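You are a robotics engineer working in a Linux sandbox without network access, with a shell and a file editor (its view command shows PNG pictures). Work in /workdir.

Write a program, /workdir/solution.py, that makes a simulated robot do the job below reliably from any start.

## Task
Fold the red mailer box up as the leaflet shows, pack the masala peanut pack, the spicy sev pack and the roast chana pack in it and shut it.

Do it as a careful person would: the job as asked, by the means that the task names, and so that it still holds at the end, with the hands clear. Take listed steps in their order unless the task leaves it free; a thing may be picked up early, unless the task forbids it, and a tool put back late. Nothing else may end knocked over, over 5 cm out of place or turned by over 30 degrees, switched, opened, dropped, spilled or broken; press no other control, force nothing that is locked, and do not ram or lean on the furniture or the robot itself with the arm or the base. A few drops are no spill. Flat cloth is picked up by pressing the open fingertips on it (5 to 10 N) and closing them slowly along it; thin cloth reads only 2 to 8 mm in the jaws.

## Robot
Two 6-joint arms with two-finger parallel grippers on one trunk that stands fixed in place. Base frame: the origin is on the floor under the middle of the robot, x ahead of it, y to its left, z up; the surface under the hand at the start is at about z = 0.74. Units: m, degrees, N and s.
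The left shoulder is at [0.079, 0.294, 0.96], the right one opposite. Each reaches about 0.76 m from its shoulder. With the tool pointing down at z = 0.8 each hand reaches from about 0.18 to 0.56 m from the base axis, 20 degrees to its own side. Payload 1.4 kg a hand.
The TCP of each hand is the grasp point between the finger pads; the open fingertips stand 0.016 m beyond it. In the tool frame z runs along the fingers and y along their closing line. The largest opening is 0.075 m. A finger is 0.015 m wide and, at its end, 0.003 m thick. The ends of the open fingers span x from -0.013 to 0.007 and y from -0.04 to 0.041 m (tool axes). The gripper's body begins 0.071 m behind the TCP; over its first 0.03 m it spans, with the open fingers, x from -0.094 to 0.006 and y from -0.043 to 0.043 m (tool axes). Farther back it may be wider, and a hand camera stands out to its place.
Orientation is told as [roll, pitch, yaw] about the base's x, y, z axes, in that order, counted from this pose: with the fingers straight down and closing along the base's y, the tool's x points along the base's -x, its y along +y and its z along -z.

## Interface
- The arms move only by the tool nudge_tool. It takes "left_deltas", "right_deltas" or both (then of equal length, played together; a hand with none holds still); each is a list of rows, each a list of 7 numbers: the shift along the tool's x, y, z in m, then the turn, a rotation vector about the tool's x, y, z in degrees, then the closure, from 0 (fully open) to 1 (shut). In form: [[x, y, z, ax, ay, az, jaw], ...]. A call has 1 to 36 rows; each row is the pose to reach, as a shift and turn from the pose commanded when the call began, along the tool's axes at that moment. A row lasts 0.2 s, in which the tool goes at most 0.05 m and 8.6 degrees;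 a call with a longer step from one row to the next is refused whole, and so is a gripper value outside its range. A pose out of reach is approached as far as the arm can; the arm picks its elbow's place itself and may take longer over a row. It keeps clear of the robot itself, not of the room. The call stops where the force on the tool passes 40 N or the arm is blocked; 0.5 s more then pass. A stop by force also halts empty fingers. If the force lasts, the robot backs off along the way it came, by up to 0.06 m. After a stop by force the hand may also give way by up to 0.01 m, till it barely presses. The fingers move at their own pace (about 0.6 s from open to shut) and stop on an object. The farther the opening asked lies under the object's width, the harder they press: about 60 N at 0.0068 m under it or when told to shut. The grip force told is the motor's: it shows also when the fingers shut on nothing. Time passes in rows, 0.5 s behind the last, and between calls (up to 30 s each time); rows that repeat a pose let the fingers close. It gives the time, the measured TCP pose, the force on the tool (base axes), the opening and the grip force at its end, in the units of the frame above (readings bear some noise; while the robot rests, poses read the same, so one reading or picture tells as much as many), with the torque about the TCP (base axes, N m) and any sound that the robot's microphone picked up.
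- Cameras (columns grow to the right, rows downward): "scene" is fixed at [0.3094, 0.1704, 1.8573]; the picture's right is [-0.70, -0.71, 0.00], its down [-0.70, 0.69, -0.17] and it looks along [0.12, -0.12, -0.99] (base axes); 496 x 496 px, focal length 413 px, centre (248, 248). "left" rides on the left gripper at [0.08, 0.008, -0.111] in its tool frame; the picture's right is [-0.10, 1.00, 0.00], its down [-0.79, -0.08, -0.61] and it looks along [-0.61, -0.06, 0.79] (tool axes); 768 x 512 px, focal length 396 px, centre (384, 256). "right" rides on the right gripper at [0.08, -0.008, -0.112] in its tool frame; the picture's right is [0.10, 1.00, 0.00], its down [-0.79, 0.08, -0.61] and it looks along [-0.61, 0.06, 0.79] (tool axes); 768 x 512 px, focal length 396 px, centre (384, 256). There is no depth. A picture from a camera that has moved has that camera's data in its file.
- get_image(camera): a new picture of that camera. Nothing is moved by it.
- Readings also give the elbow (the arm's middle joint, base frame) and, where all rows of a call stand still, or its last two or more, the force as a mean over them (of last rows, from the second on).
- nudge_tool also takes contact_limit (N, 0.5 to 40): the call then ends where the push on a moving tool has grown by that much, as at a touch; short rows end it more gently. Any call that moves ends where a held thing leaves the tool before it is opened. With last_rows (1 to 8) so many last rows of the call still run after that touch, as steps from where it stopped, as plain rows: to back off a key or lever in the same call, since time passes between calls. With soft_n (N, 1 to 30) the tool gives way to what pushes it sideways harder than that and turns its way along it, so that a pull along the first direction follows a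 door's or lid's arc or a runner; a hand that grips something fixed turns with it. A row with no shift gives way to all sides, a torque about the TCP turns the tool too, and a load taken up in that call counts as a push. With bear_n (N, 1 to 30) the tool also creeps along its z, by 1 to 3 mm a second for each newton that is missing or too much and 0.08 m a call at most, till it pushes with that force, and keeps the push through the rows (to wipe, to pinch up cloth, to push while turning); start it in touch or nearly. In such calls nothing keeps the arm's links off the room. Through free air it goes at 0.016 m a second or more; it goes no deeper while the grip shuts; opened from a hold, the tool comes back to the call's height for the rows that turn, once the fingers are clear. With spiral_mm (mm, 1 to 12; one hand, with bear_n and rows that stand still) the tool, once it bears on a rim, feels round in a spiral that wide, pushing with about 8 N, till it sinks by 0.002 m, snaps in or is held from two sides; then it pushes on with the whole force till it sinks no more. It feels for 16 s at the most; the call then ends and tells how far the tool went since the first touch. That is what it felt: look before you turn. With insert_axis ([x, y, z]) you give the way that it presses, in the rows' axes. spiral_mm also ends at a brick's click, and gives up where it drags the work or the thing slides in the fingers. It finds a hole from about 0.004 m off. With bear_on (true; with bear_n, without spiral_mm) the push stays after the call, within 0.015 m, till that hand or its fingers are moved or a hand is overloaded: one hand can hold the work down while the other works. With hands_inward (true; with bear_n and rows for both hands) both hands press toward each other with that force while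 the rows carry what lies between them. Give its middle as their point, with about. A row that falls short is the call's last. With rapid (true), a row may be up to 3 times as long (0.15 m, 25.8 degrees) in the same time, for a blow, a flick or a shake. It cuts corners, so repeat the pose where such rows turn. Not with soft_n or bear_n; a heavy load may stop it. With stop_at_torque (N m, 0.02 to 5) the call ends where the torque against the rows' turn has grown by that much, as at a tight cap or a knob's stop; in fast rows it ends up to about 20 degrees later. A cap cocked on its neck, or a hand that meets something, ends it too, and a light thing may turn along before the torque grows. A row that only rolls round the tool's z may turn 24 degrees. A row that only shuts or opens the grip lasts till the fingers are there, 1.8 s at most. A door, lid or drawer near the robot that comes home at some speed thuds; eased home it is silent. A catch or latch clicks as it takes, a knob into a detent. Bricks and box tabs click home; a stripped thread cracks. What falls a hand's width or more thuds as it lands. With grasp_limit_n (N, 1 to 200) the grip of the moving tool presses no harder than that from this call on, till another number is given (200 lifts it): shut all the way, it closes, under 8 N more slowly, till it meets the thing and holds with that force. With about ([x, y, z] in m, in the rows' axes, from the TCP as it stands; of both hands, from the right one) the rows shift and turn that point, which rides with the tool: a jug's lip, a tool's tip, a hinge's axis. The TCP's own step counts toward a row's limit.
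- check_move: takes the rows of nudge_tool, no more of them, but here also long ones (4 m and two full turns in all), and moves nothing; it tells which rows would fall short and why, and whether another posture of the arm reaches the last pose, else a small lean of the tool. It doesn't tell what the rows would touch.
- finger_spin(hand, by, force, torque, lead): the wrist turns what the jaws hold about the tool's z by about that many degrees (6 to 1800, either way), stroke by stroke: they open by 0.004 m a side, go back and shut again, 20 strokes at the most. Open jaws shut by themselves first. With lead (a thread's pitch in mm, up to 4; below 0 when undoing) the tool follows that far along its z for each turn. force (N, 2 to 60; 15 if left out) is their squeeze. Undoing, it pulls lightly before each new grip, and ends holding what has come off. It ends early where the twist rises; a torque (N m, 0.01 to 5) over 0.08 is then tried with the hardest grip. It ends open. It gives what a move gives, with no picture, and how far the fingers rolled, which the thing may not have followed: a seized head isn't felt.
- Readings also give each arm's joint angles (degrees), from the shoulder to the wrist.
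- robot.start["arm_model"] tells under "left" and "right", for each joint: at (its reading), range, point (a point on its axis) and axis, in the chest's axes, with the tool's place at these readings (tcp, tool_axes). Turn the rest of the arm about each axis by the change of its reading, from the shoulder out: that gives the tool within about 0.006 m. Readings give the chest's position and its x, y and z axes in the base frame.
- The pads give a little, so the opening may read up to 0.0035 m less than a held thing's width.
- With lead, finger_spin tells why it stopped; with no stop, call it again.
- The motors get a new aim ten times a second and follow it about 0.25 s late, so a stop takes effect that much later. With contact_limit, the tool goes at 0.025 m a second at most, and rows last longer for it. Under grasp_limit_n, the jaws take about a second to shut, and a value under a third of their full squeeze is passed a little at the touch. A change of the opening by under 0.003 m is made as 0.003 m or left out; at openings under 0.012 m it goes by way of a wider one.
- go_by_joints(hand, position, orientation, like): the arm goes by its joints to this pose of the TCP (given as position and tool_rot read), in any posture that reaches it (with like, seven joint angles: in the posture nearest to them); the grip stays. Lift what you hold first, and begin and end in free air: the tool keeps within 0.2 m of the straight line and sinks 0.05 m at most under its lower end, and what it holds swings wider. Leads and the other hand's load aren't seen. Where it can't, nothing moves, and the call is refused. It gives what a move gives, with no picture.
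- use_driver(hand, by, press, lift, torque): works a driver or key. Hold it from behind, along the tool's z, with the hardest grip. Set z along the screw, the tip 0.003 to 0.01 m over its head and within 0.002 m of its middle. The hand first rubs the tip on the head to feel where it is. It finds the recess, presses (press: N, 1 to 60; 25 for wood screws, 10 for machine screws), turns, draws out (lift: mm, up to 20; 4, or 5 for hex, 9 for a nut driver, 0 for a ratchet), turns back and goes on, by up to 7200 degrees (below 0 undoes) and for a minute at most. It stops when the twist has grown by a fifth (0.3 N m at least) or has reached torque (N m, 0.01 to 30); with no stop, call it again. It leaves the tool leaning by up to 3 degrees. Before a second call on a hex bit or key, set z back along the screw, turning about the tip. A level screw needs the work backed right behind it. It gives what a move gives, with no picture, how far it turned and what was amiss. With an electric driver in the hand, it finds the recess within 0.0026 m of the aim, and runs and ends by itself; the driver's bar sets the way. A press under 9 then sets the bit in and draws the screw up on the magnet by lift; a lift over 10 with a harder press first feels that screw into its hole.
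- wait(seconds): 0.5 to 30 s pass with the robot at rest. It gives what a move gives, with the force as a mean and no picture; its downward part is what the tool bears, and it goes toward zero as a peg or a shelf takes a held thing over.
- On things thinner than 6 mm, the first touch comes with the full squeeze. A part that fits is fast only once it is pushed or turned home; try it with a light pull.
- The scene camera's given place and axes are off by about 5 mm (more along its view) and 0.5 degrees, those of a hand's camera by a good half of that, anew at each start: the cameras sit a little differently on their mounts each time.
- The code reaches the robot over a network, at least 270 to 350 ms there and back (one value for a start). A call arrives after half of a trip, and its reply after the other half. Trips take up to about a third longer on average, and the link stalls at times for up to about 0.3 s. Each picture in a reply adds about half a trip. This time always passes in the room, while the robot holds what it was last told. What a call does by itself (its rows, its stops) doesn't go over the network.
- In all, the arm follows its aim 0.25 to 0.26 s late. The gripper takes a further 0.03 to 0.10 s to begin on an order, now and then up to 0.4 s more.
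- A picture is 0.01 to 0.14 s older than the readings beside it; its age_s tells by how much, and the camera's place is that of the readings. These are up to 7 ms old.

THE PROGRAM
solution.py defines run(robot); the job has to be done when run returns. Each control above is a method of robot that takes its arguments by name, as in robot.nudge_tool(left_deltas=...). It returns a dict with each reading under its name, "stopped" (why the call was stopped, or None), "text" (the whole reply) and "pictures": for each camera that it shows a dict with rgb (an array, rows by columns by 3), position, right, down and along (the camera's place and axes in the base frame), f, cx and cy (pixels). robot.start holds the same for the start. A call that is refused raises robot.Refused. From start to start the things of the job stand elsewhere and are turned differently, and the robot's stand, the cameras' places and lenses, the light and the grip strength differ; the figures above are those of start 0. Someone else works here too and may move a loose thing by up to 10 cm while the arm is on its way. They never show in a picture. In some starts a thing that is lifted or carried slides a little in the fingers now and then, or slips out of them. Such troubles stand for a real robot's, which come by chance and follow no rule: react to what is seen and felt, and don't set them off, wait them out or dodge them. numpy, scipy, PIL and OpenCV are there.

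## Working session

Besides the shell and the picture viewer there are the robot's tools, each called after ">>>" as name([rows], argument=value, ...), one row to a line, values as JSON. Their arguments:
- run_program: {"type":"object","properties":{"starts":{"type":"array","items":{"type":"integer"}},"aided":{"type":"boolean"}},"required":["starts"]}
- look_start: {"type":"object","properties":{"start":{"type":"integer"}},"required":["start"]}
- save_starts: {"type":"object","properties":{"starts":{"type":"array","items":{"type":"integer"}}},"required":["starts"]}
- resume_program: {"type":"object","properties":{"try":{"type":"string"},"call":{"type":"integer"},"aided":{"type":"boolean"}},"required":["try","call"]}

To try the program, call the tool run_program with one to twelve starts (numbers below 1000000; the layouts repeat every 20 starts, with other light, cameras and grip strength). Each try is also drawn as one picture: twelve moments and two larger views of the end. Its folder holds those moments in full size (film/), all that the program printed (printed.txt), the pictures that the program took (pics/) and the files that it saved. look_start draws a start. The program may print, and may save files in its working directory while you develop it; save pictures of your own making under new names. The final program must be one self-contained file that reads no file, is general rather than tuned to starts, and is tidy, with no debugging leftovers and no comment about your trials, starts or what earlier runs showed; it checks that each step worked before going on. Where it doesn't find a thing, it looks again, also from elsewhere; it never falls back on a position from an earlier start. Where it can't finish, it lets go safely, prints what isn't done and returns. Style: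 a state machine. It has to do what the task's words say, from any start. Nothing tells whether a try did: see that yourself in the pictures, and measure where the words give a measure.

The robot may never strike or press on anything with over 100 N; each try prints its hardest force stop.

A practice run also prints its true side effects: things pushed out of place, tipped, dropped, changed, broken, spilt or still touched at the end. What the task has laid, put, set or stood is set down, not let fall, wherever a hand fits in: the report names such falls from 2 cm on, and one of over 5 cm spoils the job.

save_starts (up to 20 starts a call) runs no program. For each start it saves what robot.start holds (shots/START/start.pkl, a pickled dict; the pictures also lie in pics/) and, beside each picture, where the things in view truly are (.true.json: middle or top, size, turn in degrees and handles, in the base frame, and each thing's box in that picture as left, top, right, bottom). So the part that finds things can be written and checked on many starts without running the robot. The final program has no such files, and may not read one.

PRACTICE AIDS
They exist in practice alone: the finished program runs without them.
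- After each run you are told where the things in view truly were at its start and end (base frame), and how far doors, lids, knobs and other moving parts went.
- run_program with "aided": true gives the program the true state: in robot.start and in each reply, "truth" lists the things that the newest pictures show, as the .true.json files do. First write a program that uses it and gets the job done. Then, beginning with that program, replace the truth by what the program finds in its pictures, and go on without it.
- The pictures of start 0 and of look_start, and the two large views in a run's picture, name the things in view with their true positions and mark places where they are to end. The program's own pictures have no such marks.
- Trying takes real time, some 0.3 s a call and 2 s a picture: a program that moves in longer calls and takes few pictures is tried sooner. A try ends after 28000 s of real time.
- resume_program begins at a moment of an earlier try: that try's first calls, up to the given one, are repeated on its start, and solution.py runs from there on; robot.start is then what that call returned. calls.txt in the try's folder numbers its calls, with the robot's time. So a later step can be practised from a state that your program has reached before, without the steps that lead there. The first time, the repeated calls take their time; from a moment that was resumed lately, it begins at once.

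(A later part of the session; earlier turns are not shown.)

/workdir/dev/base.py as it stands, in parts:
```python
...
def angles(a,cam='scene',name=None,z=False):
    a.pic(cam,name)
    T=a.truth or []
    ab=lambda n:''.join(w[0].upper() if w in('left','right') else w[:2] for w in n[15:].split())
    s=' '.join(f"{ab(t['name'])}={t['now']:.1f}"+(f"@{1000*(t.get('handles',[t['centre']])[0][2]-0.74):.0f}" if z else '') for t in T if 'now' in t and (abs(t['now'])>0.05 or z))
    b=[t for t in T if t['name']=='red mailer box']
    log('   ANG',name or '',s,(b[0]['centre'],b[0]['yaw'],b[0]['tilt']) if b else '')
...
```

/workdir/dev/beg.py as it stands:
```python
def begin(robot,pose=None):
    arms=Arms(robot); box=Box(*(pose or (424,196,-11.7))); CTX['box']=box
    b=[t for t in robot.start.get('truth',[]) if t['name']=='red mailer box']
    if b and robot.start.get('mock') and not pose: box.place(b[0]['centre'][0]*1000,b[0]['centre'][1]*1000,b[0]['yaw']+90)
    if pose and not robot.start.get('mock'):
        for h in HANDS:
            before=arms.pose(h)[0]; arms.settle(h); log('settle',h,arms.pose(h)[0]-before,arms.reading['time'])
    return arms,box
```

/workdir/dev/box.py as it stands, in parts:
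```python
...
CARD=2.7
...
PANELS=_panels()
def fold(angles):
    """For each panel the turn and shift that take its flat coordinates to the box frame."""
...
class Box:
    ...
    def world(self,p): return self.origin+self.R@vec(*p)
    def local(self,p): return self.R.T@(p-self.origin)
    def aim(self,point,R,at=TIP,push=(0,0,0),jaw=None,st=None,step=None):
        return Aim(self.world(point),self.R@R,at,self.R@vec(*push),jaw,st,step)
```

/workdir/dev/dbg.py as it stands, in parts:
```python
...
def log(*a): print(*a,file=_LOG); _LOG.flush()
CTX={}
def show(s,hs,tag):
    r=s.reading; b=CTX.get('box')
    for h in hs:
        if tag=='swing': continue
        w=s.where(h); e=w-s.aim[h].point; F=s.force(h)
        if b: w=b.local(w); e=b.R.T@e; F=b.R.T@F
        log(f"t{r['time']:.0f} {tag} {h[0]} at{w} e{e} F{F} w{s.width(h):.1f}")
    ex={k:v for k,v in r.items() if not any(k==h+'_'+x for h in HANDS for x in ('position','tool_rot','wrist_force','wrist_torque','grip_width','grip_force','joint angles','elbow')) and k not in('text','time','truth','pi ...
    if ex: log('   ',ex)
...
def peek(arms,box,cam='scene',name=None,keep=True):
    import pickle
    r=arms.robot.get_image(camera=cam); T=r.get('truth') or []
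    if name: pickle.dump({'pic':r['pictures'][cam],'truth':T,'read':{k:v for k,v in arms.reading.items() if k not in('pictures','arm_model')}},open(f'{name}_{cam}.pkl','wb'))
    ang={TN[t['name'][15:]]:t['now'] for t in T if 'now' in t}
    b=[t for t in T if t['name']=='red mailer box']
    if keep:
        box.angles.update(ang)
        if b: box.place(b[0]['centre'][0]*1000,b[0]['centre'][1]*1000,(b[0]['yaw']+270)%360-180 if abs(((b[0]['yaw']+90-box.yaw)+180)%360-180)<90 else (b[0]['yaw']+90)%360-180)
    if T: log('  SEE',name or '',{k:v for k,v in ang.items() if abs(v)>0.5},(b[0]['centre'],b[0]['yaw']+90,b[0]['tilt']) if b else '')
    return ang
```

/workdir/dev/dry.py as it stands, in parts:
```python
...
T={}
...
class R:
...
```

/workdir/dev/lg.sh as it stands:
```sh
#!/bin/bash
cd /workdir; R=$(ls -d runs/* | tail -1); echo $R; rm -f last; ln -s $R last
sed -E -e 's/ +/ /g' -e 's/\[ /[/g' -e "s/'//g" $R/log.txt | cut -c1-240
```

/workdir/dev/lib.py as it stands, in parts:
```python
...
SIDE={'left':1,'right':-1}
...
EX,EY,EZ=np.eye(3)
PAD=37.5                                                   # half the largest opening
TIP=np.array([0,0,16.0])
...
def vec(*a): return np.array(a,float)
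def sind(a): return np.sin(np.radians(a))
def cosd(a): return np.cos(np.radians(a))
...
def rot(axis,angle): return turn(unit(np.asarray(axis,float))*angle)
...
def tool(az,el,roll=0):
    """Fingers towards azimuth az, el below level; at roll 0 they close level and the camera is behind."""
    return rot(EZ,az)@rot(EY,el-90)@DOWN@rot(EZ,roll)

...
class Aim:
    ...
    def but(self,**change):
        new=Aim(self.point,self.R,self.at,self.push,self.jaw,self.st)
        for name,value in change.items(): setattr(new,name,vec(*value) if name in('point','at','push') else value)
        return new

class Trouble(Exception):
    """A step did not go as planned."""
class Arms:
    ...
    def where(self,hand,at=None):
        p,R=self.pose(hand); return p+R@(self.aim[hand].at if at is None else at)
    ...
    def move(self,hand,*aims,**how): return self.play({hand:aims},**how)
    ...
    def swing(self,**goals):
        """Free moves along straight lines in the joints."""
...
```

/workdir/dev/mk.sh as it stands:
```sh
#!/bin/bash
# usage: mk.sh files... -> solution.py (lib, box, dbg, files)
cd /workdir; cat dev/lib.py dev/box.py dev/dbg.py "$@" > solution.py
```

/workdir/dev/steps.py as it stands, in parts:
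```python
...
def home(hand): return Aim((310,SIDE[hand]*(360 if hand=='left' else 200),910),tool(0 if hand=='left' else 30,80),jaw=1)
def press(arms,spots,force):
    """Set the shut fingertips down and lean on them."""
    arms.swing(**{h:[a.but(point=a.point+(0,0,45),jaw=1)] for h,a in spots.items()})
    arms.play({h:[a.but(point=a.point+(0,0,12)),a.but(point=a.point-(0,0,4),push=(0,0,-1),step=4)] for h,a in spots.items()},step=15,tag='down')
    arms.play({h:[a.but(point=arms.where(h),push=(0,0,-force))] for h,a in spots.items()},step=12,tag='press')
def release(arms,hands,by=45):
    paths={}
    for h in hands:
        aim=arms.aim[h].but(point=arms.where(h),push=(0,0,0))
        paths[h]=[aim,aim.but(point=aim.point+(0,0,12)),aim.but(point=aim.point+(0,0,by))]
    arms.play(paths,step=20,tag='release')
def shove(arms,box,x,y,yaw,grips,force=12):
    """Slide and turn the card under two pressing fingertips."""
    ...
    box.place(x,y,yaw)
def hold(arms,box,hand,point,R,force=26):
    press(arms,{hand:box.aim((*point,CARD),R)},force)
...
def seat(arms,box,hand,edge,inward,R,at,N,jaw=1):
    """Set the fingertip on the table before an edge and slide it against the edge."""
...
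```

>>> resume_program(try="028_start0", call=12, aided=true)

```text
start 0: the program ran to its end; ended at 99 s after 46 calls; force stops 0; side effects: gift is still touched; picture: runs/041_start0/film.png
truly, at the start (base frame, m): red mailer box middle [0.424, 0.196, 0.741], turned -102.0 degrees; masala peanut pack middle [0.352, -0.226, 0.757], turned -77.0 degrees; red mailer box inside top [0.427, 0.195, 0.743], turned -102.0 degrees; spicy sev pack middle [0.426, -0.205, 0.757], turned -74.0 degrees; roast chana pack middle [0.499, -0.184, 0.757], turned -71.0 degrees; red mailer box front wall middle [0.337, 0.214, 0.741], turned to 0.0 degrees (shut 90.0, open 0.0); red mailer box right front ear middle [0.314, 0.101, 0.741], turned to -0.0 degrees (shut 90.0, open 0.0); red mailer box right outer wall middle [0.398, 0.072, 0.741], turned to -0.0 degrees (shut 90.0, open 0.0); red mailer box left front ear middle [0.361, 0.326, 0.741], turned to -0.0 degrees (shut 90.0, open 0.0); red mailer box right wall top middle [0.391, 0.037, 0.741], turned to 0.0 degrees (shut 90.0, open 0.0); red mailer box back wall middle [0.511, 0.178, 0.741], turned to -0.0 degrees (shut 90.0, open 0.0); red mailer box left outer wall middle [0.449, 0.319, 0.741], turned to -0.0 degrees (shut 90.0, open 0.0); red mailer box right back ear middle [0.486, 0.065, 0.741], turned to 0.0 degrees (shut 90.0, open 0.0); red mailer box right inner wall middle [0.384, 0.003, 0.741], turned to 0.0 degrees (shut 90.0, open 0.0); red mailer box left wall top middle [0.456, 0.354, 0.741], turned to 0.0 degrees (shut 90.0, open 0.0); red mailer box left back ear middle [0.533, 0.291, 0.741], turned to 0.0 degrees (shut 90.0, open 0.0)
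truly, at the end (base frame, m): red mailer box middle [0.403, 0.116, 0.741], turned -15.0 degrees; masala peanut pack middle [0.352, -0.226, 0.757], turned -77.0 degrees; red mailer box inside top [0.404, 0.12, 0.743], turned -15.0 degrees; spicy sev pack middle [0.426, -0.205, 0.757], turned -74.0 degrees; roast chana pack middle [0.499, -0.184, 0.757], turned -71.0 degrees; red mailer box front wall middle [0.38, 0.03, 0.742], turned to 0.0 degrees (shut 90.0, open 0.0); red mailer box tuck flap middle [0.47, 0.368, 0.742], turned to 1.1 degrees (shut 90.0, open 0.0); red mailer box back wall middle [0.426, 0.202, 0.742], turned to 0.1 degrees (shut 90.0, open 0.0); red mailer box left outer wall middle [0.281, 0.149, 0.742], turned to 0.0 degrees (shut 90.0, open 0.0); red mailer box left front ear middle [0.27, 0.061, 0.742], turned to 0.0 degrees (shut 90.0, open 0.0); red mailer box right outer wall middle [0.525, 0.084, 0.742], turned to 0.0 degrees (shut 90.0, open 0.0); red mailer box right front ear middle [0.492, 0.002, 0.742], turned to 0.0 degrees (shut 90.0, open 0.0); red mailer box left back ear middle [0.315, 0.23, 0.742], turned to 0.1 degrees (shut 90.0, open 0.0); red mailer box lid middle [0.449, 0.287, 0.742], turned to -0.1 degrees (shut 90.0, open 0.0); red mailer box left wall top middle [0.247, 0.158, 0.742], turned to 0.0 degrees (shut 90.0, open 0.0); red mailer box right back ear middle [0.537, 0.171, 0.742], turned to 0.1 degrees (shut 90.0, open 0.0)
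truly, parts that move: red mailer box front wall turns from 90 (shut) to 0 (open) degrees: 0 at the start, 0 to 0 on the way, 0 at the end; red mailer box right front ear turns from 90 (shut) to 0 (open) degrees: -0 at the start, -0 to -0 on the way, 0 at the end; red mailer box right outer wall turns from 90 (shut) to 0 (open) degrees: -0 at the start, -0 to 0.1 on the way, 0 at the end; red mailer box left front ear turns from 90 (shut) to 0 (open) degrees: -0 at the start, -0 to -0 on the way, 0 at the end; red mailer box right wall top turns from 90 (shut) to 0 (open) degrees: 0 at the start, 0 to 0.1 on the way, 0.1 at the end; red mailer box back wall turns from 90 (shut) to 0 (open) degrees: -0 at the start, -0 to 6 on the way, 0.1 at the end; red mailer box left outer wall turns from 90 (shut) to 0 (open) degrees: -0 at the start, -0 to -0 on the way, 0 at the end; red mailer box right back ear turns from 90 (shut) to 0 (open) degrees: 0 at the start, 0 to 0.1 on the way, 0.1 at the end
```

```bash
cd /workdir; dev/lg.sh
```

```text
runs/041_start0
settle left [0.1 0.3 -0.2] 26.2
settle right [-0.4 -0.2 -0.4] 27.2
t34 down r at[-10.9 1.6 6.2] e[-0.9 1.6 7.5] F[1.5 -0.9 -4.2] w0.0
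t37 press r at[-17.7 3.6 0.2] e[-6.8 2. -5.9] F[-0.3 0.2 -21. ] w0.0
TRIAL a
t41 touch l at[303.5 -0.2 0. ] e[1.5 -0.2 4. ] F[-0.1 0.1 -2.2] w75.0
t43 seat l at[288.5 -0.2 -0.1] e[-15. -0. -0.1] F[-2.6 0.4 -2.4] w75.0
t44 seat l at[287.2 -0.8 0.2] e[-1.3 -0.7 0.2] F[-4.6 -0.1 -2.1] w75.0
t46 ph0 l at[257.3 7.5 22.6] e[-28. 8.4 -2.6] F[-0.7 -0.5 1.5] w75.0
 SEE a0 {} ([0.403, 0.117, 0.741], 75.0, 0)
t48 ph1 l at[250.5 5.7 26.9] e[-34.8 6.6 -3.3] F[0.2 -0.1 1. ] w75.0
 SEE a1 {} ([0.403, 0.117, 0.741], 75.0, 0)
t50 ph2 l at[257.4 4.2 40.4] e[-27.8 5. 10.3] F[-0.3 0.3 0.3] w75.0
 SEE a2 {} ([0.403, 0.117, 0.741], 75.0, 0)
t52 ph3 l at[256.6 -0.2 23.5] e[1.3 0.6 -1.6] F[-0.3 -0.4 -0.6] w75.0
 SEE a3 {} ([0.403, 0.117, 0.741], 75.0, 0)
 SEE {} ([0.403, 0.117, 0.741], 75.0, 0)
TRIAL b
t59 touch l at[302.5 -1.8 -0.1] e[0.5 -1.8 3.9] F[0.2 0.3 -2.1] w75.0
t61 seat l at[287.6 -3.2 -0.3] e[-14.9 -1.4 -0.2] F[-2.6 0.7 -2.2] w75.0
t62 seat l at[286.3 -4.6 -0.3] e[-1.3 -1.4 0. ] F[-4.4 0.1 -1.8] w75.0
t66 all l at[255.1 -3.9 22.4] e[0.9 0.7 -2.3] F[-0. -0.3 -0.1] w75.0
 SEE b {} ([0.403, 0.117, 0.741], 75.0, 0)
 SEE {} ([0.403, 0.116, 0.741], 75.0, 0)
TRIAL c
t73 touch l at[302.2 -1.5 0.2] e[0.2 -1.5 4.2] F[0.3 0.1 -2.4] w75.0
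t75 seat l at[291.1 -2.1 0.2] e[-11.1 -0.6 0.1] F[-3.2 0.4 -2.3] w75.0
t76 seat l at[287.7 -2.1 0.1] e[-3.4 -0. -0.1] F[-4.1 0.1 -1.8] w75.0
t77 seat l at[287.6 -2.2 0.1] e[-0.1 -0. -0. ] F[-4.6 -0.1 -1.7] w75.0
t81 all l at[255.9 -1.7 23.3] e[0.3 0.5 -1.7] F[0.1 -0.3 -0.1] w75.0
 SEE c {tuck: 1.1} ([0.403, 0.116, 0.741], 75.0, 0)
 SEE {tuck: 1.1} ([0.403, 0.116, 0.741], 75.0, 0)
TRIAL d
t88 touch l at[302.2 0.6 1.9] e[0.2 0.6 5.9] F[0.4 -0.8 -4. ] w74.9
t90 seat l at[293.5 1.4 1.7] e[-8.7 0.8 -0.2] F[-3.6 -0. -2.7] w75.0
t91 seat l at[288.6 1.3 1.8] e[-4.9 -0. 0.1] F[-4. -0.1 -2.6] w75.0
t92 seat l at[287.8 1.3 2.2] e[-0.7 -0. 0.4] F[-4.6 -0.2 -2.5] w75.0
t96 all l at[260.3 1.8 23.3] e[4.4 0.5 -3.9] F[-0.7 -0.2 0.1] w75.0
 SEE d {tuck: 2.2, lid: 5.6, back: 6.0} ([0.403, 0.116, 0.741], 75.0, 0)
 SEE {tuck: 1.1} ([0.403, 0.116, 0.741], 75.0, 0)
```

```bash
cd /workdir; python3 - <<'E'
import re
s=open('dev/dbg.py').read()
s=s.replace("if tag=='swing': continue","if tag=='swing' or tag in CTX.get('mute',()): continue")
s=s.replace("if T: log('  SEE'","if T and 'see' not in CTX.get('mute',()): log('  SEE'")
open('dev/dbg.py','w').write(s)
E
cat > dev/a2.py <<'E'
def attempt(arms,box,side0,side1,N,lean0=9,lift=25,yaw=0,step=14):
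    h='left'; P=lambda lean,side,yaw=0:rot(EZ,yaw)@rot(EY,lean)@tool(-90,90-side)
    at=vec(5*np.sign(side0),PAD,16); R0=P(lean0,side0,yaw)
    try: met=seat(arms,box,h,vec(289,10,0),-EX,R0,at,N,jaw=0)
    except Trouble: log(side0,side1,N,lean0,yaw,step,'missed'); release(arms,[h]); return
    push=-N*EX+1.0*EZ; up=met+lift*EZ-2*EX
    arms.move(h,box.aim(up,R0,at,push,step=step),tag='all'); x1=box.local(arms.where(h))-met
    if x1[0]>-15:
        arms.move(h,box.aim(up+5*EZ,P(20,side1),at,push),box.aim(up+5*EZ,P(38,max(side1,18)),at,push),box.aim(up+5*EZ,P(52,28),at,push),box.aim(up-30*EX,P(52,28),at,step=10),tag='all')
        ang=peek(arms,box,h,keep=False)
    else: ang={}
    log('side',side0,side1,'N',N,'lean',lean0,'yaw',yaw,'step',step,'met',met,'lift',x1,'UNDER' if ang.get('lid',0)>2 else 'LOST' if ang else 'lost')
    if ang: arms.move(h,box.aim(met+vec(40,0,20),P(52,28),at),box.aim(met+vec(40,0,60),P(30,25),at),tag='swing')
def run(robot):
    arms,box=begin(robot,(403,116,75)); CTX['mute']=('touch','seat','all','see','release')
    arms.swing(left=[home('left').but(point=(350,400,900))])
    hold(arms,box,'right',(-10,0),tool(-25,65),22)
    for side0 in (10,20,30):
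        for N in (4,5.5,7):
            attempt(arms,box,side0,-3 if side0<30 else 3,N)
    for side0 in (20,30): attempt(arms,box,side0,side0,5)
    for lean in (4,15): attempt(arms,box,20,-3,5,lean0=lean)
    for yaw in (-15,15): attempt(arms,box,20,-3,5,yaw=yaw)
    for step in (4,40): attempt(arms,box,20,-3,5,step=step)
E
dev/mk.sh dev/steps.py dev/beg.py dev/a2.py; python3 dev/dry.py | sort | uniq | head
```

```text
(no output)
```

>>> resume_program(try="028_start0", call=12, aided=true)

```text
start 0: the program ran to its end; ended at 239 s after 126 calls; force stops 0; side effects: gift is still touched; picture: runs/042_start0/film.png
truly, at the start (base frame, m): red mailer box middle [0.424, 0.196, 0.741], turned -102.0 degrees; masala peanut pack middle [0.352, -0.226, 0.757], turned -77.0 degrees; red mailer box inside top [0.427, 0.195, 0.743], turned -102.0 degrees; spicy sev pack middle [0.426, -0.205, 0.757], turned -74.0 degrees; roast chana pack middle [0.499, -0.184, 0.757], turned -71.0 degrees; red mailer box front wall middle [0.337, 0.214, 0.741], turned to 0.0 degrees (shut 90.0, open 0.0); red mailer box right front ear middle [0.314, 0.101, 0.741], turned to -0.0 degrees (shut 90.0, open 0.0); red mailer box right outer wall middle [0.398, 0.072, 0.741], turned to -0.0 degrees (shut 90.0, open 0.0); red mailer box left front ear middle [0.361, 0.326, 0.741], turned to -0.0 degrees (shut 90.0, open 0.0); red mailer box right wall top middle [0.391, 0.037, 0.741], turned to 0.0 degrees (shut 90.0, open 0.0); red mailer box back wall middle [0.511, 0.178, 0.741], turned to -0.0 degrees (shut 90.0, open 0.0); red mailer box left outer wall middle [0.449, 0.319, 0.741], turned to -0.0 degrees (shut 90.0, open 0.0); red mailer box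 right back ear middle [0.486, 0.065, 0.741], turned to 0.0 degrees (shut 90.0, open 0.0); red mailer box right inner wall middle [0.384, 0.003, 0.741], turned to 0.0 degrees (shut 90.0, open 0.0); red mailer box left wall top middle [0.456, 0.354, 0.741], turned to 0.0 degrees (shut 90.0, open 0.0); red mailer box left back ear middle [0.533, 0.291, 0.741], turned to 0.0 degrees (shut 90.0, open 0.0)
truly, at the end (base frame, m): red mailer box middle [0.402, 0.112, 0.741], turned -14.0 degrees; masala peanut pack middle [0.352, -0.226, 0.757], turned -77.0 degrees; red mailer box inside top [0.403, 0.116, 0.743], turned -14.0 degrees; spicy sev pack middle [0.426, -0.205, 0.757], turned -74.0 degrees; roast chana pack middle [0.499, -0.184, 0.757], turned -71.0 degrees; red mailer box tuck flap middle [0.465, 0.365, 0.742], turned to -0.2 degrees (shut 90.0, open 0.0); red mailer box front wall middle [0.38, 0.026, 0.742], turned to 0.0 degrees (shut 90.0, open 0.0); red mailer box lid middle [0.445, 0.284, 0.742], turned to -0.0 degrees (shut 90.0, open 0.0); red mailer box back wall middle [0.424, 0.199, 0.742], turned to 0.1 degrees (shut 90.0, open 0.0); red mailer box left outer wall middle [0.28, 0.143, 0.742], turned to 0.0 degrees (shut 90.0, open 0.0); red mailer box left front ear middle [0.269, 0.055, 0.742], turned to 0.0 degrees (shut 90.0, open 0.0); red mailer box right outer wall middle [0.524, 0.082, 0.742], turned to 0.1 degrees (shut 90.0, open 0.0); red mailer box left lid wing middle [0.342, 0.31, 0.742], turned to 0.3 degrees (shut 90.0, open 0.0); red mailer box right front ear middle [0.492, -0.001, 0.742], turned to 0.0 degrees (shut 90.0, open 0.0); red mailer box left back ear middle [0.312, 0.225, 0.742], turned to 0.1 degrees (shut 90.0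, open 0.0); red mailer box right lid wing middle [0.548, 0.258, 0.742], turned to 0.0 degrees (shut 90.0, open 0.0)
truly, parts that move: red mailer box front wall turns from 90 (shut) to 0 (open) degrees: 0 at the start, 0 to 0 on the way, 0 at the end; red mailer box right front ear turns from 90 (shut) to 0 (open) degrees: -0 at the start, -0 to -0 on the way, 0 at the end; red mailer box right outer wall turns from 90 (shut) to 0 (open) degrees: -0 at the start, -0 to 0.1 on the way, 0.1 at the end; red mailer box left front ear turns from 90 (shut) to 0 (open) degrees: -0 at the start, -0 to -0 on the way, 0 at the end; red mailer box right wall top turns from 90 (shut) to 0 (open) degrees: 0 at the start, 0 to 0.1 on the way, 0.1 at the end; red mailer box back wall turns from 90 (shut) to 0 (open) degrees: -0 at the start, -0 to 6.3 on the way, 0.1 at the end; red mailer box left outer wall turns from 90 (shut) to 0 (open) degrees: -0 at the start, -0 to 0.1 on the way, 0 at the end; red mailer box right back ear turns from 90 (shut) to 0 (open) degrees: 0 at the start, 0 to 0.1 on the way, 0.1 at the end
```

```bash
cd /workdir; dev/lg.sh
```

```text
runs/042_start0
settle left [0.1 0.3 -0.2] 26.2
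settle right [-1. 0.6 -0.3] 27.2
t34 down r at[-10.9 1.3 6.1] e[-0.9 1.3 7.4] F[1.4 -0.8 -4.1] w0.0
t37 press r at[-17. 4.9 0. ] e[-6.1 3.6 -6. ] F[-0.4 0.2 -20.9] w0.0
10 -3 4 9 0 14 missed
side 10 -3 N 5.5 lean 9 yaw 0 step 14 met [287.8 10. 1. ] lift [-0.8 -0.4 24.5] LOST
side 10 -3 N 7 lean 9 yaw 0 step 14 met [286.8 10.7 0.6] lift [-0.9 0.1 24.7] UNDER
20 -3 4 9 0 14 missed
side 20 -3 N 5.5 lean 9 yaw 0 step 14 met [286.5 11.1 1.6] lift [-1.3 0.3 24.2] UNDER
side 20 -3 N 7 lean 9 yaw 0 step 14 met [285.2 12.1 1.8] lift [-1.7 -0.3 25.4] UNDER
side 30 3 N 4 lean 9 yaw 0 step 14 met [297.9 12.5 3.2] lift [-11.7 2.6 20.7] UNDER
30 3 5.5 9 0 14 missed
side 30 3 N 7 lean 9 yaw 0 step 14 met [283.7 10.4 2.7] lift [-1.3 -0.3 25. ] UNDER
20 20 5 9 0 14 missed
30 30 5 9 0 14 missed
20 -3 5 4 0 14 missed
side 20 -3 N 5 lean 15 yaw 0 step 14 met [284.1 12.8 1.5] lift [-1.2 -0.6 24.7] UNDER
20 -3 5 9 -15 14 missed
20 -3 5 9 15 14 missed
20 -3 5 9 0 4 missed
20 -3 5 9 0 40 missed
```

```bash
cd /workdir
cat > dev/fold.py <<'E'
def heading(v): return np.degrees(np.arctan2(v[1],v[0]))
def hold(arms,box,hand,point,R,force=24):
    press(arms,{hand:box.aim((*point,CARD),R)},force)
def scoop_pose(hand,box,edge,inward):
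    """Ways to turn the open hand so that the pad of its outer finger faces an edge."""
    side=np.cross(EZ,inward); away=box.R.T@(box.world(edge)-vec(60,300*SIDE[hand],0))
    side*=np.sign(side@away)
    pose=lambda lean,tilt:rot(np.cross(inward,EZ),lean)@tool(heading(side),90-tilt)
    return pose,vec(5,-PAD*np.sign(pose(0,0)[:,1]@inward),16)
def pry(arms,box,hand,edge,inward,lift,N=7,T=1.0,fast=14):
    """Lift a lying edge by friction on one corner of the pad, twist the other corner below it and slide under."""
    pose,at=scoop_pose(hand,box,edge,inward); R=pose(12,24); out=edge-14*inward
    arms.swing(**{hand:[box.aim(out+40*EZ,R,at,jaw=0)]})
    arms.move(hand,box.aim(out+12*EZ,R,at),box.aim(out-4*EZ,R,at,-EZ,step=4),step=15,rest=1,tag='touch')
    level=box.local(arms.where(hand))[2]*EZ
    arms.move(hand,box.aim(edge+level,R,at,N*inward-1.5*EZ),step=7,tag='seat')
    met=box.local(arms.where(hand))
    if (met-edge)@inward>14: raise Trouble('the finger missed the edge')
    push=N*inward+T*EZ; up=met+lift*EZ+2*inward
    arms.move(hand,box.aim(up,R,at,push,step=fast),box.aim(up+5*EZ,pose(22,0),at,push),box.aim(up+5*EZ,pose(38,14),at,push),
              box.aim(up+5*EZ,pose(52,24),at,push),box.aim(up+25*inward,pose(52,24),at,T*EZ,step=10),tag='pry')
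    return pose,at,met-edge
E
cat > dev/a3.py <<'E'
def attempt(arms,box,h,edge,inward,panel,**k):
    try: pose,at,off=pry(arms,box,h,edge,inward,**k)
    except Trouble as e: log(k,e); release(arms,[h]); return
    ang=peek(arms,box,h,keep=False)
    log(panel,k,off,{n:a for n,a in ang.items() if a>1.5})
    arms.move(h,box.aim(edge-35*inward+15*EZ,pose(52,24),at),box.aim(edge-35*inward+60*EZ,pose(30,24),at),tag='swing')
    peek(arms,box,h); log('   rest',box.angles.get(panel))
def run(robot):
    arms,box=begin(robot,(403,116,75)); CTX['mute']=('touch','seat','pry','see','release','down','press')
    arms.swing(left=[home('left').but(point=(350,400,900))])
    hold(arms,box,'right',(-10,0),tool(-25,65),22)
    for N in (6,7,8.5,10): attempt(arms,box,'left',vec(289,10,0),-EX,'lid',lift=25,N=N)
    release(arms,['right']); arms.swing(right=[home('right')])
    hold(arms,box,'left',(20,30),rot(EY,25)@tool(-70,78),22)
    for k in (dict(lift=8,N=7,T=2),dict(lift=6,N=7,T=1.5),dict(lift=8,N=9,T=2),dict(lift=12,N=9,T=2)):
        attempt(arms,box,'right',vec(-121.6,30,0),EX,'front',**k)
        if box.angles.get('front',0)>2: break
E
python3 - <<'E'
s=open('/workdir/dev/steps.py').read()
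i=s.index('def hold(')
open('/workdir/dev/steps_old.py','w').write(s)
open('/workdir/dev/steps.py','w').write(s[:i])
E
cat > dev/mk.sh <<'E'
#!/bin/bash
# usage: mk.sh files... -> solution.py (lib, box, dbg, steps, fold, beg, files)
cd /workdir; cat dev/lib.py dev/box.py dev/dbg.py dev/steps.py dev/fold.py dev/beg.py "$@" > solution.py
E
dev/mk.sh dev/a3.py; python3 dev/dry.py | sort | uniq | head -20
```

```text
0 pry  GAP(27, 'body', 'tip', 'cc')
0 pry  GAP(28, 'body', 'tip', 'cc')
0 pry  MARGIN(5, 'l', array([-28.4,  64.5,  61. ,  74. ,  36.6, -41.5]))
0 seat  GAP(19, 'body', 'tip', 'cc')
0 swing  MARGIN(1, 'l', array([-31.6,  76.7,  39.4,  87.3,  37.8, -46.3]))
```

```bash
cd /workdir; sed -i 's/(20,30),rot(EY,25)@tool(-70,78)/(48,30),rot(EY,35)@tool(-75,80)/' dev/a3.py; dev/mk.sh dev/a3.py; python3 dev/dry.py | sort | uniq | head -20
```

```text
0 pry  MARGIN(5, 'l', array([-28.4,  64.5,  61. ,  74. ,  36.6, -41.5]))
0 swing  MARGIN(1, 'l', array([-31.6,  76.7,  39.4,  87.3,  37.8, -46.3]))
```

>>> resume_program(try="028_start0", call=12, aided=true)

```text
start 0: the program ran to its end; ended at 157 s after 64 calls; force stops 0; side effects: gift is still touched; picture: runs/043_start0/film.png
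truly, at the start (base frame, m): red mailer box middle [0.424, 0.196, 0.741], turned -102.0 degrees; masala peanut pack middle [0.352, -0.226, 0.757], turned -77.0 degrees; red mailer box inside top [0.427, 0.195, 0.743], turned -102.0 degrees; spicy sev pack middle [0.426, -0.205, 0.757], turned -74.0 degrees; roast chana pack middle [0.499, -0.184, 0.757], turned -71.0 degrees; red mailer box front wall middle [0.337, 0.214, 0.741], turned to 0.0 degrees (shut 90.0, open 0.0); red mailer box right front ear middle [0.314, 0.101, 0.741], turned to -0.0 degrees (shut 90.0, open 0.0); red mailer box right outer wall middle [0.398, 0.072, 0.741], turned to -0.0 degrees (shut 90.0, open 0.0); red mailer box left front ear middle [0.361, 0.326, 0.741], turned to -0.0 degrees (shut 90.0, open 0.0); red mailer box right wall top middle [0.391, 0.037, 0.741], turned to 0.0 degrees (shut 90.0, open 0.0); red mailer box back wall middle [0.511, 0.178, 0.741], turned to -0.0 degrees (shut 90.0, open 0.0); red mailer box left outer wall middle [0.449, 0.319, 0.741], turned to -0.0 degrees (shut 90.0, open 0.0); red mailer box right back ear middle [0.486, 0.065, 0.741], turned to 0.0 degrees (shut 90.0, open 0.0); red mailer box right inner wall middle [0.384, 0.003, 0.741], turned to 0.0 degrees (shut 90.0, open 0.0); red mailer box left wall top middle [0.456, 0.354, 0.741], turned to 0.0 degrees (shut 90.0, open 0.0); red mailer box left back ear middle [0.533, 0.291, 0.741], turned to 0.0 degrees (shut 90.0, open 0.0)
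truly, at the end (base frame, m): red mailer box middle [0.4, 0.105, 0.742], turned -14.0 degrees; masala peanut pack middle [0.352, -0.226, 0.757], turned -77.0 degrees; red mailer box inside top [0.401, 0.109, 0.743], turned -14.0 degrees; spicy sev pack middle [0.426, -0.205, 0.757], turned -74.0 degrees; roast chana pack middle [0.499, -0.184, 0.757], turned -71.0 degrees; red mailer box back wall middle [0.421, 0.191, 0.741], turned to 0.0 degrees (shut 90.0, open 0.0); red mailer box left back ear middle [0.309, 0.218, 0.742], turned to 0.1 degrees (shut 90.0, open 0.0); red mailer box front wall middle [0.378, 0.019, 0.742], turned to 0.6 degrees (shut 90.0, open 0.0); red mailer box left outer wall middle [0.278, 0.135, 0.742], turned to 0.3 degrees (shut 90.0, open 0.0); red mailer box lid middle [0.443, 0.276, 0.742], turned to 0.2 degrees (shut 90.0, open 0.0); red mailer box left front ear middle [0.267, 0.048, 0.742], turned to 0.0 degrees (shut 90.0, open 0.0); red mailer box left lid wing middle [0.34, 0.302, 0.742], turned to 0.3 degrees (shut 90.0, open 0.0); red mailer box left wall top middle [0.243, 0.144, 0.742], turned to -0.0 degrees (shut 90.0, open 0.0); red mailer box right back ear middle [0.533, 0.162, 0.742], turned to 0.1 degrees (shut 90.0, open 0.0); red mailer box right outer wall middle [0.522, 0.074, 0.742], turned to 0.3 degrees (shut 90.0, open 0.0); red mailer box left inner wall middle [0.209, 0.153, 0.742], turned to -0.0 degrees (shut 90.0, open 0.0)
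truly, parts that move: red mailer box front wall turns from 90 (shut) to 0 (open) degrees: 0 at the start, 0 to 1 on the way, 0.6 at the end; red mailer box right front ear turns from 90 (shut) to 0 (open) degrees: -0 at the start, -0 to -0 on the way, 0 at the end; red mailer box right outer wall turns from 90 (shut) to 0 (open) degrees: -0 at the start, -0 to 0.3 on the way, 0.3 at the end; red mailer box left front ear turns from 90 (shut) to 0 (open) degrees: -0 at the start, -0 to -0 on the way, 0 at the end; red mailer box right wall top turns from 90 (shut) to 0 (open) degrees: 0 at the start, 0 to 0.1 on the way, 0.1 at the end; red mailer box back wall turns from 90 (shut) to 0 (open) degrees: -0 at the start, -0 to 6.6 on the way, 0 at the end; red mailer box left outer wall turns from 90 (shut) to 0 (open) degrees: -0 at the start, -0 to 0.3 on the way, 0.3 at the end; red mailer box right back ear turns from 90 (shut) to 0 (open) degrees: 0 at the start, 0 to 0.1 on the way, 0.1 at the end
```

```bash
cd /workdir; dev/lg.sh
```

```text
runs/043_start0
settle left [0.1 0.3 -0.2] 26.2
settle right [-1. 0.6 -0.3] 27.2
lid {lift: 25, N: 6} [-0.9 2.2 2.1] {}
 rest -0.2
lid {lift: 25, N: 7} [-3. 1.4 1.7] {tuck: 3.0, lid: 5.8, back: 6.4}
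 rest -0.1
lid {lift: 25, N: 8.5} [-3.2 2. 1.8] {tuck: 3.2, lid: 5.9, back: 6.6}
 rest -0.1
lid {lift: 25, N: 10} [-3.9 2.8 1.9] {tuck: 3.2, lid: 5.6, back: 6.2}
 rest -0.2
{lift: 8, N: 7, T: 2} the finger missed the edge
front {lift: 6, N: 7, T: 1.5} [2.2 0.6 1.7] {}
 rest 1.0
front {lift: 8, N: 9, T: 2} [3. 2.1 1. ] {}
 rest 0.6
front {lift: 12, N: 9, T: 2} [3.1 1.3 2.2] {}
 rest 0.6
```

```bash
cd /workdir; grep -E "lift|SEE" runs/039_start0/log.txt | sed -E -e 's/ +/ /g' -e "s/'//g" | cut -c1-150
```

```text
t263 lift r at[-32.6 20.5 50.8] e[ 5.2 -1.5 6.1] F[ 2.8 0.2 -2.5] w0.0
 SEE k0 {front: 118.5} ([0.405, 0.119, 0.742], 75.0, 0)
 SEE h0 {front: 68.0} ([0.405, 0.119, 0.742], 75.0, 0)
t270 lift r at[-32.6 20.2 50.6] e[ 5.3 -1.8 5.9] F[ 2.4 0.3 -2. ] w0.0
 SEE k1 {front: 118.9} ([0.405, 0.119, 0.742], 75.0, 0)
 SEE w1 {front: 119.3} ([0.405, 0.119, 0.742], 75.0, 0)
 SEE h1 {front: 70.3} ([0.405, 0.119, 0.742], 75.0, 0)
t298 lift r at[-23.6 20.3 44.7] e[ 5.7 -1.7 4.8] F[ 1.9 0.2 -2.5] w0.0
 SEE k2 {front: 129.7} ([0.405, 0.119, 0.742], 75.0, 0)
 SEE h2 {front: 73.4} ([0.405, 0.119, 0.742], 75.0, 0)
t306 lift r at[-17.6 19.4 41.9] e[ 4.2 -2.6 8.4] F[ 3.1 0.3 -5.3] w0.0
 SEE k3 {front: 136.3, fearL: -3.1, fearR: -3.1} ([0.405, 0.119, 0.741], 75.0, 0)
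 SEE h3 {front: 77.2, fearL: -1.2, fearR: -1.2} ([0.405, 0.119, 0.742], 75.0, 0)
t313 lift r at[-8.5 18.1 43.9] e[ 7.4 -3.9 18.4] F[ 4.1 0.2 -8.8] w0.0
 SEE k4 {front: 140.8, fearL: -11.9, fearR: -11.9} ([0.405, 0.119, 0.741], 75.0, 0)
 SEE h4 {front: 80.4, fearL: -1.0, fearR: -1.0} ([0.405, 0.119, 0.742], 75.0, 0)
t320 lift r at[-6.9 18.6 41.4] e[ 4.9 -3.4 24.8] F[ 5.3 0.2 -11.5] w0.0
 SEE k5 {front: 144.4, fearL: -19.2, fearR: -19.2} ([0.405, 0.119, 0.741], 75.0, 0)
 SEE h5 {front: 83.3, fearL: -6.9, fearR: -6.9} ([0.405, 0.119, 0.742], 75.0, 0)
t328 lift r at[-4.2 18.4 35.9] e[ 5.6 -3.6 27.3] F[ 5.5 0. -12.7] w0.0
 SEE k6 {front: 148.0, fearL: -30.8, fearR: -30.8} ([0.405, 0.119, 0.741], 75.0, 0)
 SEE h6 {front: 86.1, fearL: -12.8, fearR: -12.8} ([0.405, 0.119, 0.742], 75.0, 0)
 SEE r0 {front: 86.1, fearL: -12.8, fearR: -12.8} ([0.404, 0.118, 0.741], 75.0, 0)
 SEE r1 {front: 86.1, fearL: -12.8, fearR: -12.8} ([0.404, 0.118, 0.741], 75.0, 0)
```

```bash
cd /workdir
cat > dev/fold.py <<'E'
def heading(v): return np.degrees(np.arctan2(v[1],v[0]))
def hold(arms,box,hand,point,R,force=24):
    press(arms,{hand:box.aim((*point,CARD),R)},force)
def scoop_pose(hand,box,edge,inward):
    """Ways to turn the open hand so that the pad of its outer finger faces an edge."""
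    side=np.cross(EZ,inward); away=box.R.T@(box.world(edge)-vec(60,300*SIDE[hand],0))
    side*=np.sign(side@away)
    pose=lambda lean,tilt:rot(np.cross(inward,EZ),lean)@tool(heading(side),90-tilt)
    return pose,vec(5,-PAD*np.sign(pose(0,0)[:,1]@inward),16)
def pry(arms,box,hand,edge,inward,lift=25,N=8.5,T=1.0):
    """Lift a lying edge by friction on one corner of the pad, twist the other corner below it and slide under."""
    pose,at=scoop_pose(hand,box,edge,inward); R=pose(12,24); out=edge-14*inward
    arms.swing(**{hand:[box.aim(out+40*EZ,R,at,jaw=0)]})
    arms.move(hand,box.aim(out+12*EZ,R,at),box.aim(out-4*EZ,R,at,-EZ,step=4),step=15,rest=1,tag='touch')
    level=box.local(arms.where(hand))[2]*EZ
    arms.move(hand,box.aim(edge+level,R,at,N*inward-1.5*EZ),step=7,tag='seat')
    met=box.local(arms.where(hand))
    if (met-edge)@inward>14: raise Trouble('the finger missed the edge')
    push=N*inward+T*EZ; up=met+lift*EZ+2*inward
    arms.move(hand,box.aim(up,R,at,push,step=14),box.aim(up+5*EZ,pose(22,0),at,push),box.aim(up+5*EZ,pose(38,14),at,push),
              box.aim(up+5*EZ,pose(52,24),at,push),box.aim(up+25*inward,pose(52,24),at,T*EZ,step=10),tag='pry')
    return pose,at
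class Crease:
    """Polar places round a crease of the base: angle from the table, distance from the crease."""
    def __init__(self,box,hand,name,along=0):
        self.box,self.name=box,name; axis,at=PANELS[name][1]
        self.out=np.eye(3)[axis]*np.sign(at); self.hinge=self.out*abs(at)+np.eye(3)[1-axis]*along+EZ*CARD/2
        self.pose,self.pad=scoop_pose(hand,box,self.hinge,-self.out)
    def aim(self,a,r,T=0,lean=50,tilt=24,jaw=1,off=4):
        e=self.out*cosd(a)+EZ*sind(a); n=EZ*cosd(a)-self.out*sind(a)
        return self.box.aim(self.hinge+r*e-off*n,self.pose(lean,tilt),self.pad if jaw==0 else TIP,T*n,jaw,{self.name:a})
def hold_for(arms,box,hand,sign,X,Y,lean):
    """Press on the base, leaning away from the wall on the side that sign tells."""
    pose,_=scoop_pose(hand,box,vec(X,Y,0),sign*EX)
    hold(arms,box,hand,(X,Y),pose(lean,15))
def park(arms,*hands): arms.swing(**{h:[home(h)] for h in hands})
def lift_chain(arms,box):
    hold_for(arms,box,'right',1,-30,20,30)
    pry(arms,box,'left',vec(289,20,0),-EX)
    c=Crease(box,'left','back',20)
    arms.move('left',*[c.aim(a,r,1,52,jaw=0) for a,r in ((15,205),(30,205),(45,202),(58,198))],step=25,tag='raise')
    peek(arms,box,'right','up')
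    arms.move('left',*[c.aim(a,r,0,52,jaw=0) for a,r in ((40,215),(22,225),(20,255))],tag='out')
    release(arms,['right']); peek(arms,box,'left','down')
def lift_front(arms,box):
    park(arms,'right'); a=box.angles['back']
    pose,_=scoop_pose('left',box,vec(100,20,0),-EX); R=pose(5,15)
    c=Crease(box,'left','back',20); high=box.local(c.aim(a,45,off=0).point)
    arms.swing(left=[box.aim((230,20,200),pose(30,20),jaw=1),box.aim(high+(0,0,90),R)])
    arms.move('left',box.aim(high+(0,0,12),R),box.aim((*high[:2],4),R,push=(0,0,-5),step=6),tag='tip')
    f=Crease(box,'right','front',20)
    arms.swing(right=[f.aim(25,130,lean=52,jaw=0).but(st=None)])
    peek(arms,box,'right','tipped',keep=False)
    arms.move('right',f.aim(8,95,lean=52,jaw=0).but(st=None),f.aim(16,45,lean=52,jaw=0),step=20,tag='under')
    release(arms,['left'],60)
    hold_for(arms,box,'left',-1,45,20,30)
    arms.move('right',*[f.aim(a,45,T,52,jaw=0) for a,T in ((20,2),(32,4),(46,4.5))],step=12,tag='raise')
    peek(arms,box,'right','fup')
    arms.move('right',f.aim(22,55,0,52,jaw=0),f.aim(15,110,0,52,jaw=0),f.aim(35,150,0,52,jaw=0).but(st=None),tag='out')
    release(arms,['left'],60); peek(arms,box,'right','fdown')
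def crush(c,top,force):
    return [c.aim(a,47,np.interp(a,(130,142,top),(4.5,10,force)),np.interp(a,(90,150),(48,28))) for a in np.linspace(100,top,8)]
def fold_back(arms,box):
    c=Crease(box,'left','back',20)
    arms.swing(left=[box.aim((230,20,220),c.pose(30,20),jaw=1),c.aim(20,275).but(st=None)])
    hold_for(arms,box,'right',1,-38,20,40)
    arms.move('left',c.aim(15,250).but(st=None),*[c.aim(a,r,200/r) for a,r in ((20,205),(38,205),(55,195),(72,160),(85,100))],*crush(c,153,15),step=22,tag='back')
    peek(arms,box,'left','bmax')
    arms.move('left',c.aim(140,47,0,32),c.aim(115,50,0,42),c.aim(85,60,0,50),c.aim(50,110).but(st=None),step=20,tag='out')
    release(arms,['right'],60); peek(arms,box,'left','brest')
def run(robot):
    arms,box=begin(robot)
    place(arms,box,*POSE_A)
    lift_chain(arms,box); lift_front(arms,box); fold_back(arms,box)
E
cat >> dev/steps.py <<'E'
def place(arms,box,x,y,yaw):
    for k in range(5):
        if abs(yaw-box.yaw)<7 and np.hypot(x-box.origin[0],y-box.origin[1])<12: break
        by=np.clip(yaw-box.yaw+5*np.sign(yaw-box.yaw),-55,55)
        g=rot(EZ,-box.yaw-by/2)@vec(0,105,0)
        shove(arms,box,x,190 if box.yaw+by<60 else y,box.yaw+by,{'left':g[:2],'right':-g[:2]})
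        peek(arms,box,'left')
E
for p in 415,110,90 415,110,100 390,120,100; do echo "POSE_A=($p)" > dev/a4.py; dev/mk.sh dev/a4.py; echo $p; python3 dev/dry.py | cut -c1-170; done
```

```text
415,110,90
0 raise l.f31-tuck:0
0 out l.f19-tuck:3
0 tip l.f19-back:0 l.f27-lid:5
0 swing l.f19-back:0 l.f27-lid:5
0 under l.f19-back:0 l.f27-lid:5
0 release l.f19-back:0 l.f27-lid:5
0 raise r.f19-front:0
0 down r.f19-front:3 r.body-front:6
0 press r.f19-front:3 r.body-front:6
0 back l.f31-tuck:0 r.body-tuck:0 r.body-lid:0 r.f74-lid:0 r.cam-tuck:0 r.wrist-tuck:1
0 out r.body-lid:0 r.body-tuck:0 r.wrist-tuck:0 r.f19-front:3 r.body-front:6
0 release r.f19-front:3 r.body-front:6
415,110,100
0 raise l.f31-tuck:0
0 out l.f19-tuck:3
0 tip l.f19-back:0 l.f27-lid:5
0 swing l.f19-back:0 l.f27-lid:5
0 under l.f19-back:0 l.f27-lid:5
0 release l.f19-back:0 l.f27-lid:5
0 raise r.f19-front:0
0 down r.f19-front:3 r.body-front:6
0 press r.f19-front:3 r.body-front:6
0 back l.f31-tuck:0 r.wrist-tuck:0 r.body-tuck:0 r.body-lid:0 r.f74-lid:0 r.cam-tuck:0
0 out r.body-lid:0 r.body-tuck:0 r.wrist-tuck:0 r.f19-front:3 r.body-front:6
0 release r.f19-front:3 r.body-front:6
390,120,100
0 raise l.f31-tuck:0
0 out l.f19-tuck:3 CHEST9
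0 tip l.f19-back:0 l.f27-lid:5
0 swing l.f19-back:0 l.f27-lid:5
0 under l.f19-back:0 l.f27-lid:5
0 release l.f19-back:0 l.f27-lid:5
0 raise r.f19-front:0
0 swing  CHEST0
0 down r.f19-front:3 r.body-front:6
0 press r.f19-front:3 r.body-front:6
0 back l.f31-tuck:0 r.body-tuck:0 r.body-lid:0 r.f74-lid:0 r.cam-tuck:0 r.wrist-tuck:2 CHEST3
0 out r.body-lid:0 r.body-tuck:0 r.wrist-tuck:1 r.f19-front:3 r.body-front:6
0 release r.f19-front:3 r.body-front:6
```

```bash
cd /workdir; echo "POSE_A=(420,110,98); CTX['mute']=('touch','seat','release','down','press','shove')" > dev/a4.py; dev/mk.sh dev/a4.py
```

```text
(no output)
```

>>> run_program(starts=[0], aided=true)

```text
start 0: the program ran to its end; ended at 118 s after 54 calls; force stops 0; side effects: none; picture: runs/044_start0/film.png
truly, at the start (base frame, m): red mailer box middle [0.424, 0.196, 0.741], turned -102.0 degrees; masala peanut pack middle [0.352, -0.226, 0.757], turned -77.0 degrees; red mailer box inside top [0.427, 0.195, 0.743], turned -102.0 degrees; spicy sev pack middle [0.426, -0.205, 0.757], turned -74.0 degrees; roast chana pack middle [0.499, -0.184, 0.757], turned -71.0 degrees; red mailer box front wall middle [0.337, 0.214, 0.741], turned to 0.0 degrees (shut 90.0, open 0.0); red mailer box right front ear middle [0.314, 0.101, 0.741], turned to -0.0 degrees (shut 90.0, open 0.0); red mailer box right outer wall middle [0.398, 0.072, 0.741], turned to -0.0 degrees (shut 90.0, open 0.0); red mailer box left front ear middle [0.361, 0.326, 0.741], turned to -0.0 degrees (shut 90.0, open 0.0); red mailer box right wall top middle [0.391, 0.037, 0.741], turned to 0.0 degrees (shut 90.0, open 0.0); red mailer box back wall middle [0.511, 0.178, 0.741], turned to -0.0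 degrees (shut 90.0, open 0.0); red mailer box left outer wall middle [0.449, 0.319, 0.741], turned to -0.0 degrees (shut 90.0, open 0.0); red mailer box right back ear middle [0.486, 0.065, 0.741], turned to 0.0 degrees (shut 90.0, open 0.0); red mailer box right inner wall middle [0.384, 0.003, 0.741], turned to 0.0 degrees (shut 90.0, open 0.0); red mailer box left wall top middle [0.456, 0.354, 0.741], turned to 0.0 degrees (shut 90.0, open 0.0); red mailer box left back ear middle [0.533, 0.291, 0.741], turned to 0.0 degrees (shut 90.0, open 0.0)
truly, at the end (base frame, m): red mailer box middle [0.413, 0.111, 0.742], turned 3.0 degrees; masala peanut pack middle [0.352, -0.226, 0.757], turned -77.0 degrees; red mailer box inside top [0.413, 0.115, 0.743], turned 3.0 degrees; spicy sev pack middle [0.426, -0.205, 0.757], turned -74.0 degrees; roast chana pack middle [0.499, -0.184, 0.757], turned -71.0 degrees; red mailer box front wall middle [0.418, 0.022, 0.742], turned to 0.0 degrees (shut 90.0, open 0.0); red mailer box lid middle [0.404, 0.287, 0.742], turned to 0.1 degrees (shut 90.0, open 0.0); red mailer box back wall middle [0.408, 0.2, 0.742], turned to -0.0 degrees (shut 90.0, open 0.0); red mailer box left front ear middle [0.303, 0.017, 0.742], turned to 0.1 degrees (shut 90.0, open 0.0); red mailer box left outer wall middle [0.287, 0.104, 0.742], turned to 0.0 degrees (shut 90.0, open 0.0); red mailer box left lid wing middle [0.298, 0.281, 0.742], turned to 0.1 degrees (shut 90.0, open 0.0); red mailer box left back ear middle [0.294, 0.192, 0.742], turned to 0.1 degrees (shut 90.0, open 0.0); red mailer box tuck flap middle [0.399, 0.37, 0.742], turned to 0.9 degrees (shut 90.0, open 0.0); red mailer box left wall top middle [0.251, 0.102, 0.742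], turned to 0.0 degrees (shut 90.0, open 0.0); red mailer box right lid wing middle [0.509, 0.293, 0.742], turned to 0.6 degrees (shut 90.0, open 0.0); red mailer box right front ear middle [0.533, 0.029, 0.742], turned to 0.1 degrees (shut 90.0, open 0.0)
truly, parts that move: red mailer box front wall turns from 90 (shut) to 0 (open) degrees: 0 at the start, 0 to 0 on the way, 0 at the end; red mailer box right front ear turns from 90 (shut) to 0 (open) degrees: -0 at the start, -0 to 0.1 on the way, 0.1 at the end; red mailer box right outer wall turns from 90 (shut) to 0 (open) degrees: -0 at the start, -0 to -0 on the way, -0 at the end; red mailer box left front ear turns from 90 (shut) to 0 (open) degrees: -0 at the start, -0 to 0.1 on the way, 0.1 at the end; red mailer box right wall top turns from 90 (shut) to 0 (open) degrees: 0 at the start, 0 to 0.1 on the way, 0.1 at the end; red mailer box back wall turns from 90 (shut) to 0 (open) degrees: -0 at the start, -0 to -0 on the way, -0 at the end; red mailer box left outer wall turns from 90 (shut) to 0 (open) degrees: -0 at the start, -0 to 0.1 on the way, 0 at the end; red mailer box right back ear turns from 90 (shut) to 0 (open) degrees: 0 at the start, 0 to 0.2 on the way, 0.2 at the end
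```

```bash
cd /workdir; dev/lg.sh
```

```text
runs/044_start0
 SEE {} ([0.42, 0.198, 0.742], 37.0, 0)
 SEE {} ([0.411, 0.118, 0.742], 78.0, 0)
 SEE {wingR: 0.7} ([0.412, 0.111, 0.742], 93.0, 0)
t56 pry l at[259.7 19.7 28.9] e[-2.2 0.1 1.3] F[0.2 0.2 0.2] w75.0
t58 raise l at[161.1 19.9 170.6] e[-3.6 -0.1 3.5] F[-0.2 -0.2 -0.3] w75.0
 SEE up {} ([0.412, 0.111, 0.741], 93.0, 0)
t61 out l at[295.5 19.3 86.7] e[-1.9 -0.7 1.9] F[0.4 0.5 0.3] w75.0
 SEE down {tuck: 0.9} ([0.412, 0.111, 0.742], 93.0, 0)
t71 tip l at[101.5 26.3 4.8] e[0.1 6.3 0.8] F[-0.2 -0.9 -6.9] w0.0
 SEE tipped {wingR: 0.6, tuck: 0.9} ([0.412, 0.111, 0.742], 93.0, 0)
t76 under r at[-101.3 20.5 11.4] e[-0.6 0.5 1.5] F[1.2 -0.7 -1.4] w75.0
t87 raise r at[-70.8 12.5 56.3] e[19.7 -7.5 25.4] F[0.5 0.1 -0.1] w75.0
 SEE fup {} ([0.412, 0.11, 0.741], 93.0, 0)
t90 out r at[-181.5 22.3 80.5] e[0.1 2.3 -3.6] F[-1.7 1.1 1.9] w75.0
 SEE fdown {} ([0.412, 0.11, 0.741], 93.0, 0)
t110 back l at[18.1 60.3 5.6] e[1.7 40.3 -20.7] F[-2.6 -0.5 -7. ] w0.0
 SEE bmax {} ([0.414, 0.112, 0.741], 93.0, 0)
t114 out l at[128.6 23.1 79.8] e[-1.6 3.1 -3.2] F[1.7 1. 1.7] w0.0
 SEE brest {tuck: 0.9, wingR: 0.6} ([0.413, 0.111, 0.742], 93.0, 0)
```

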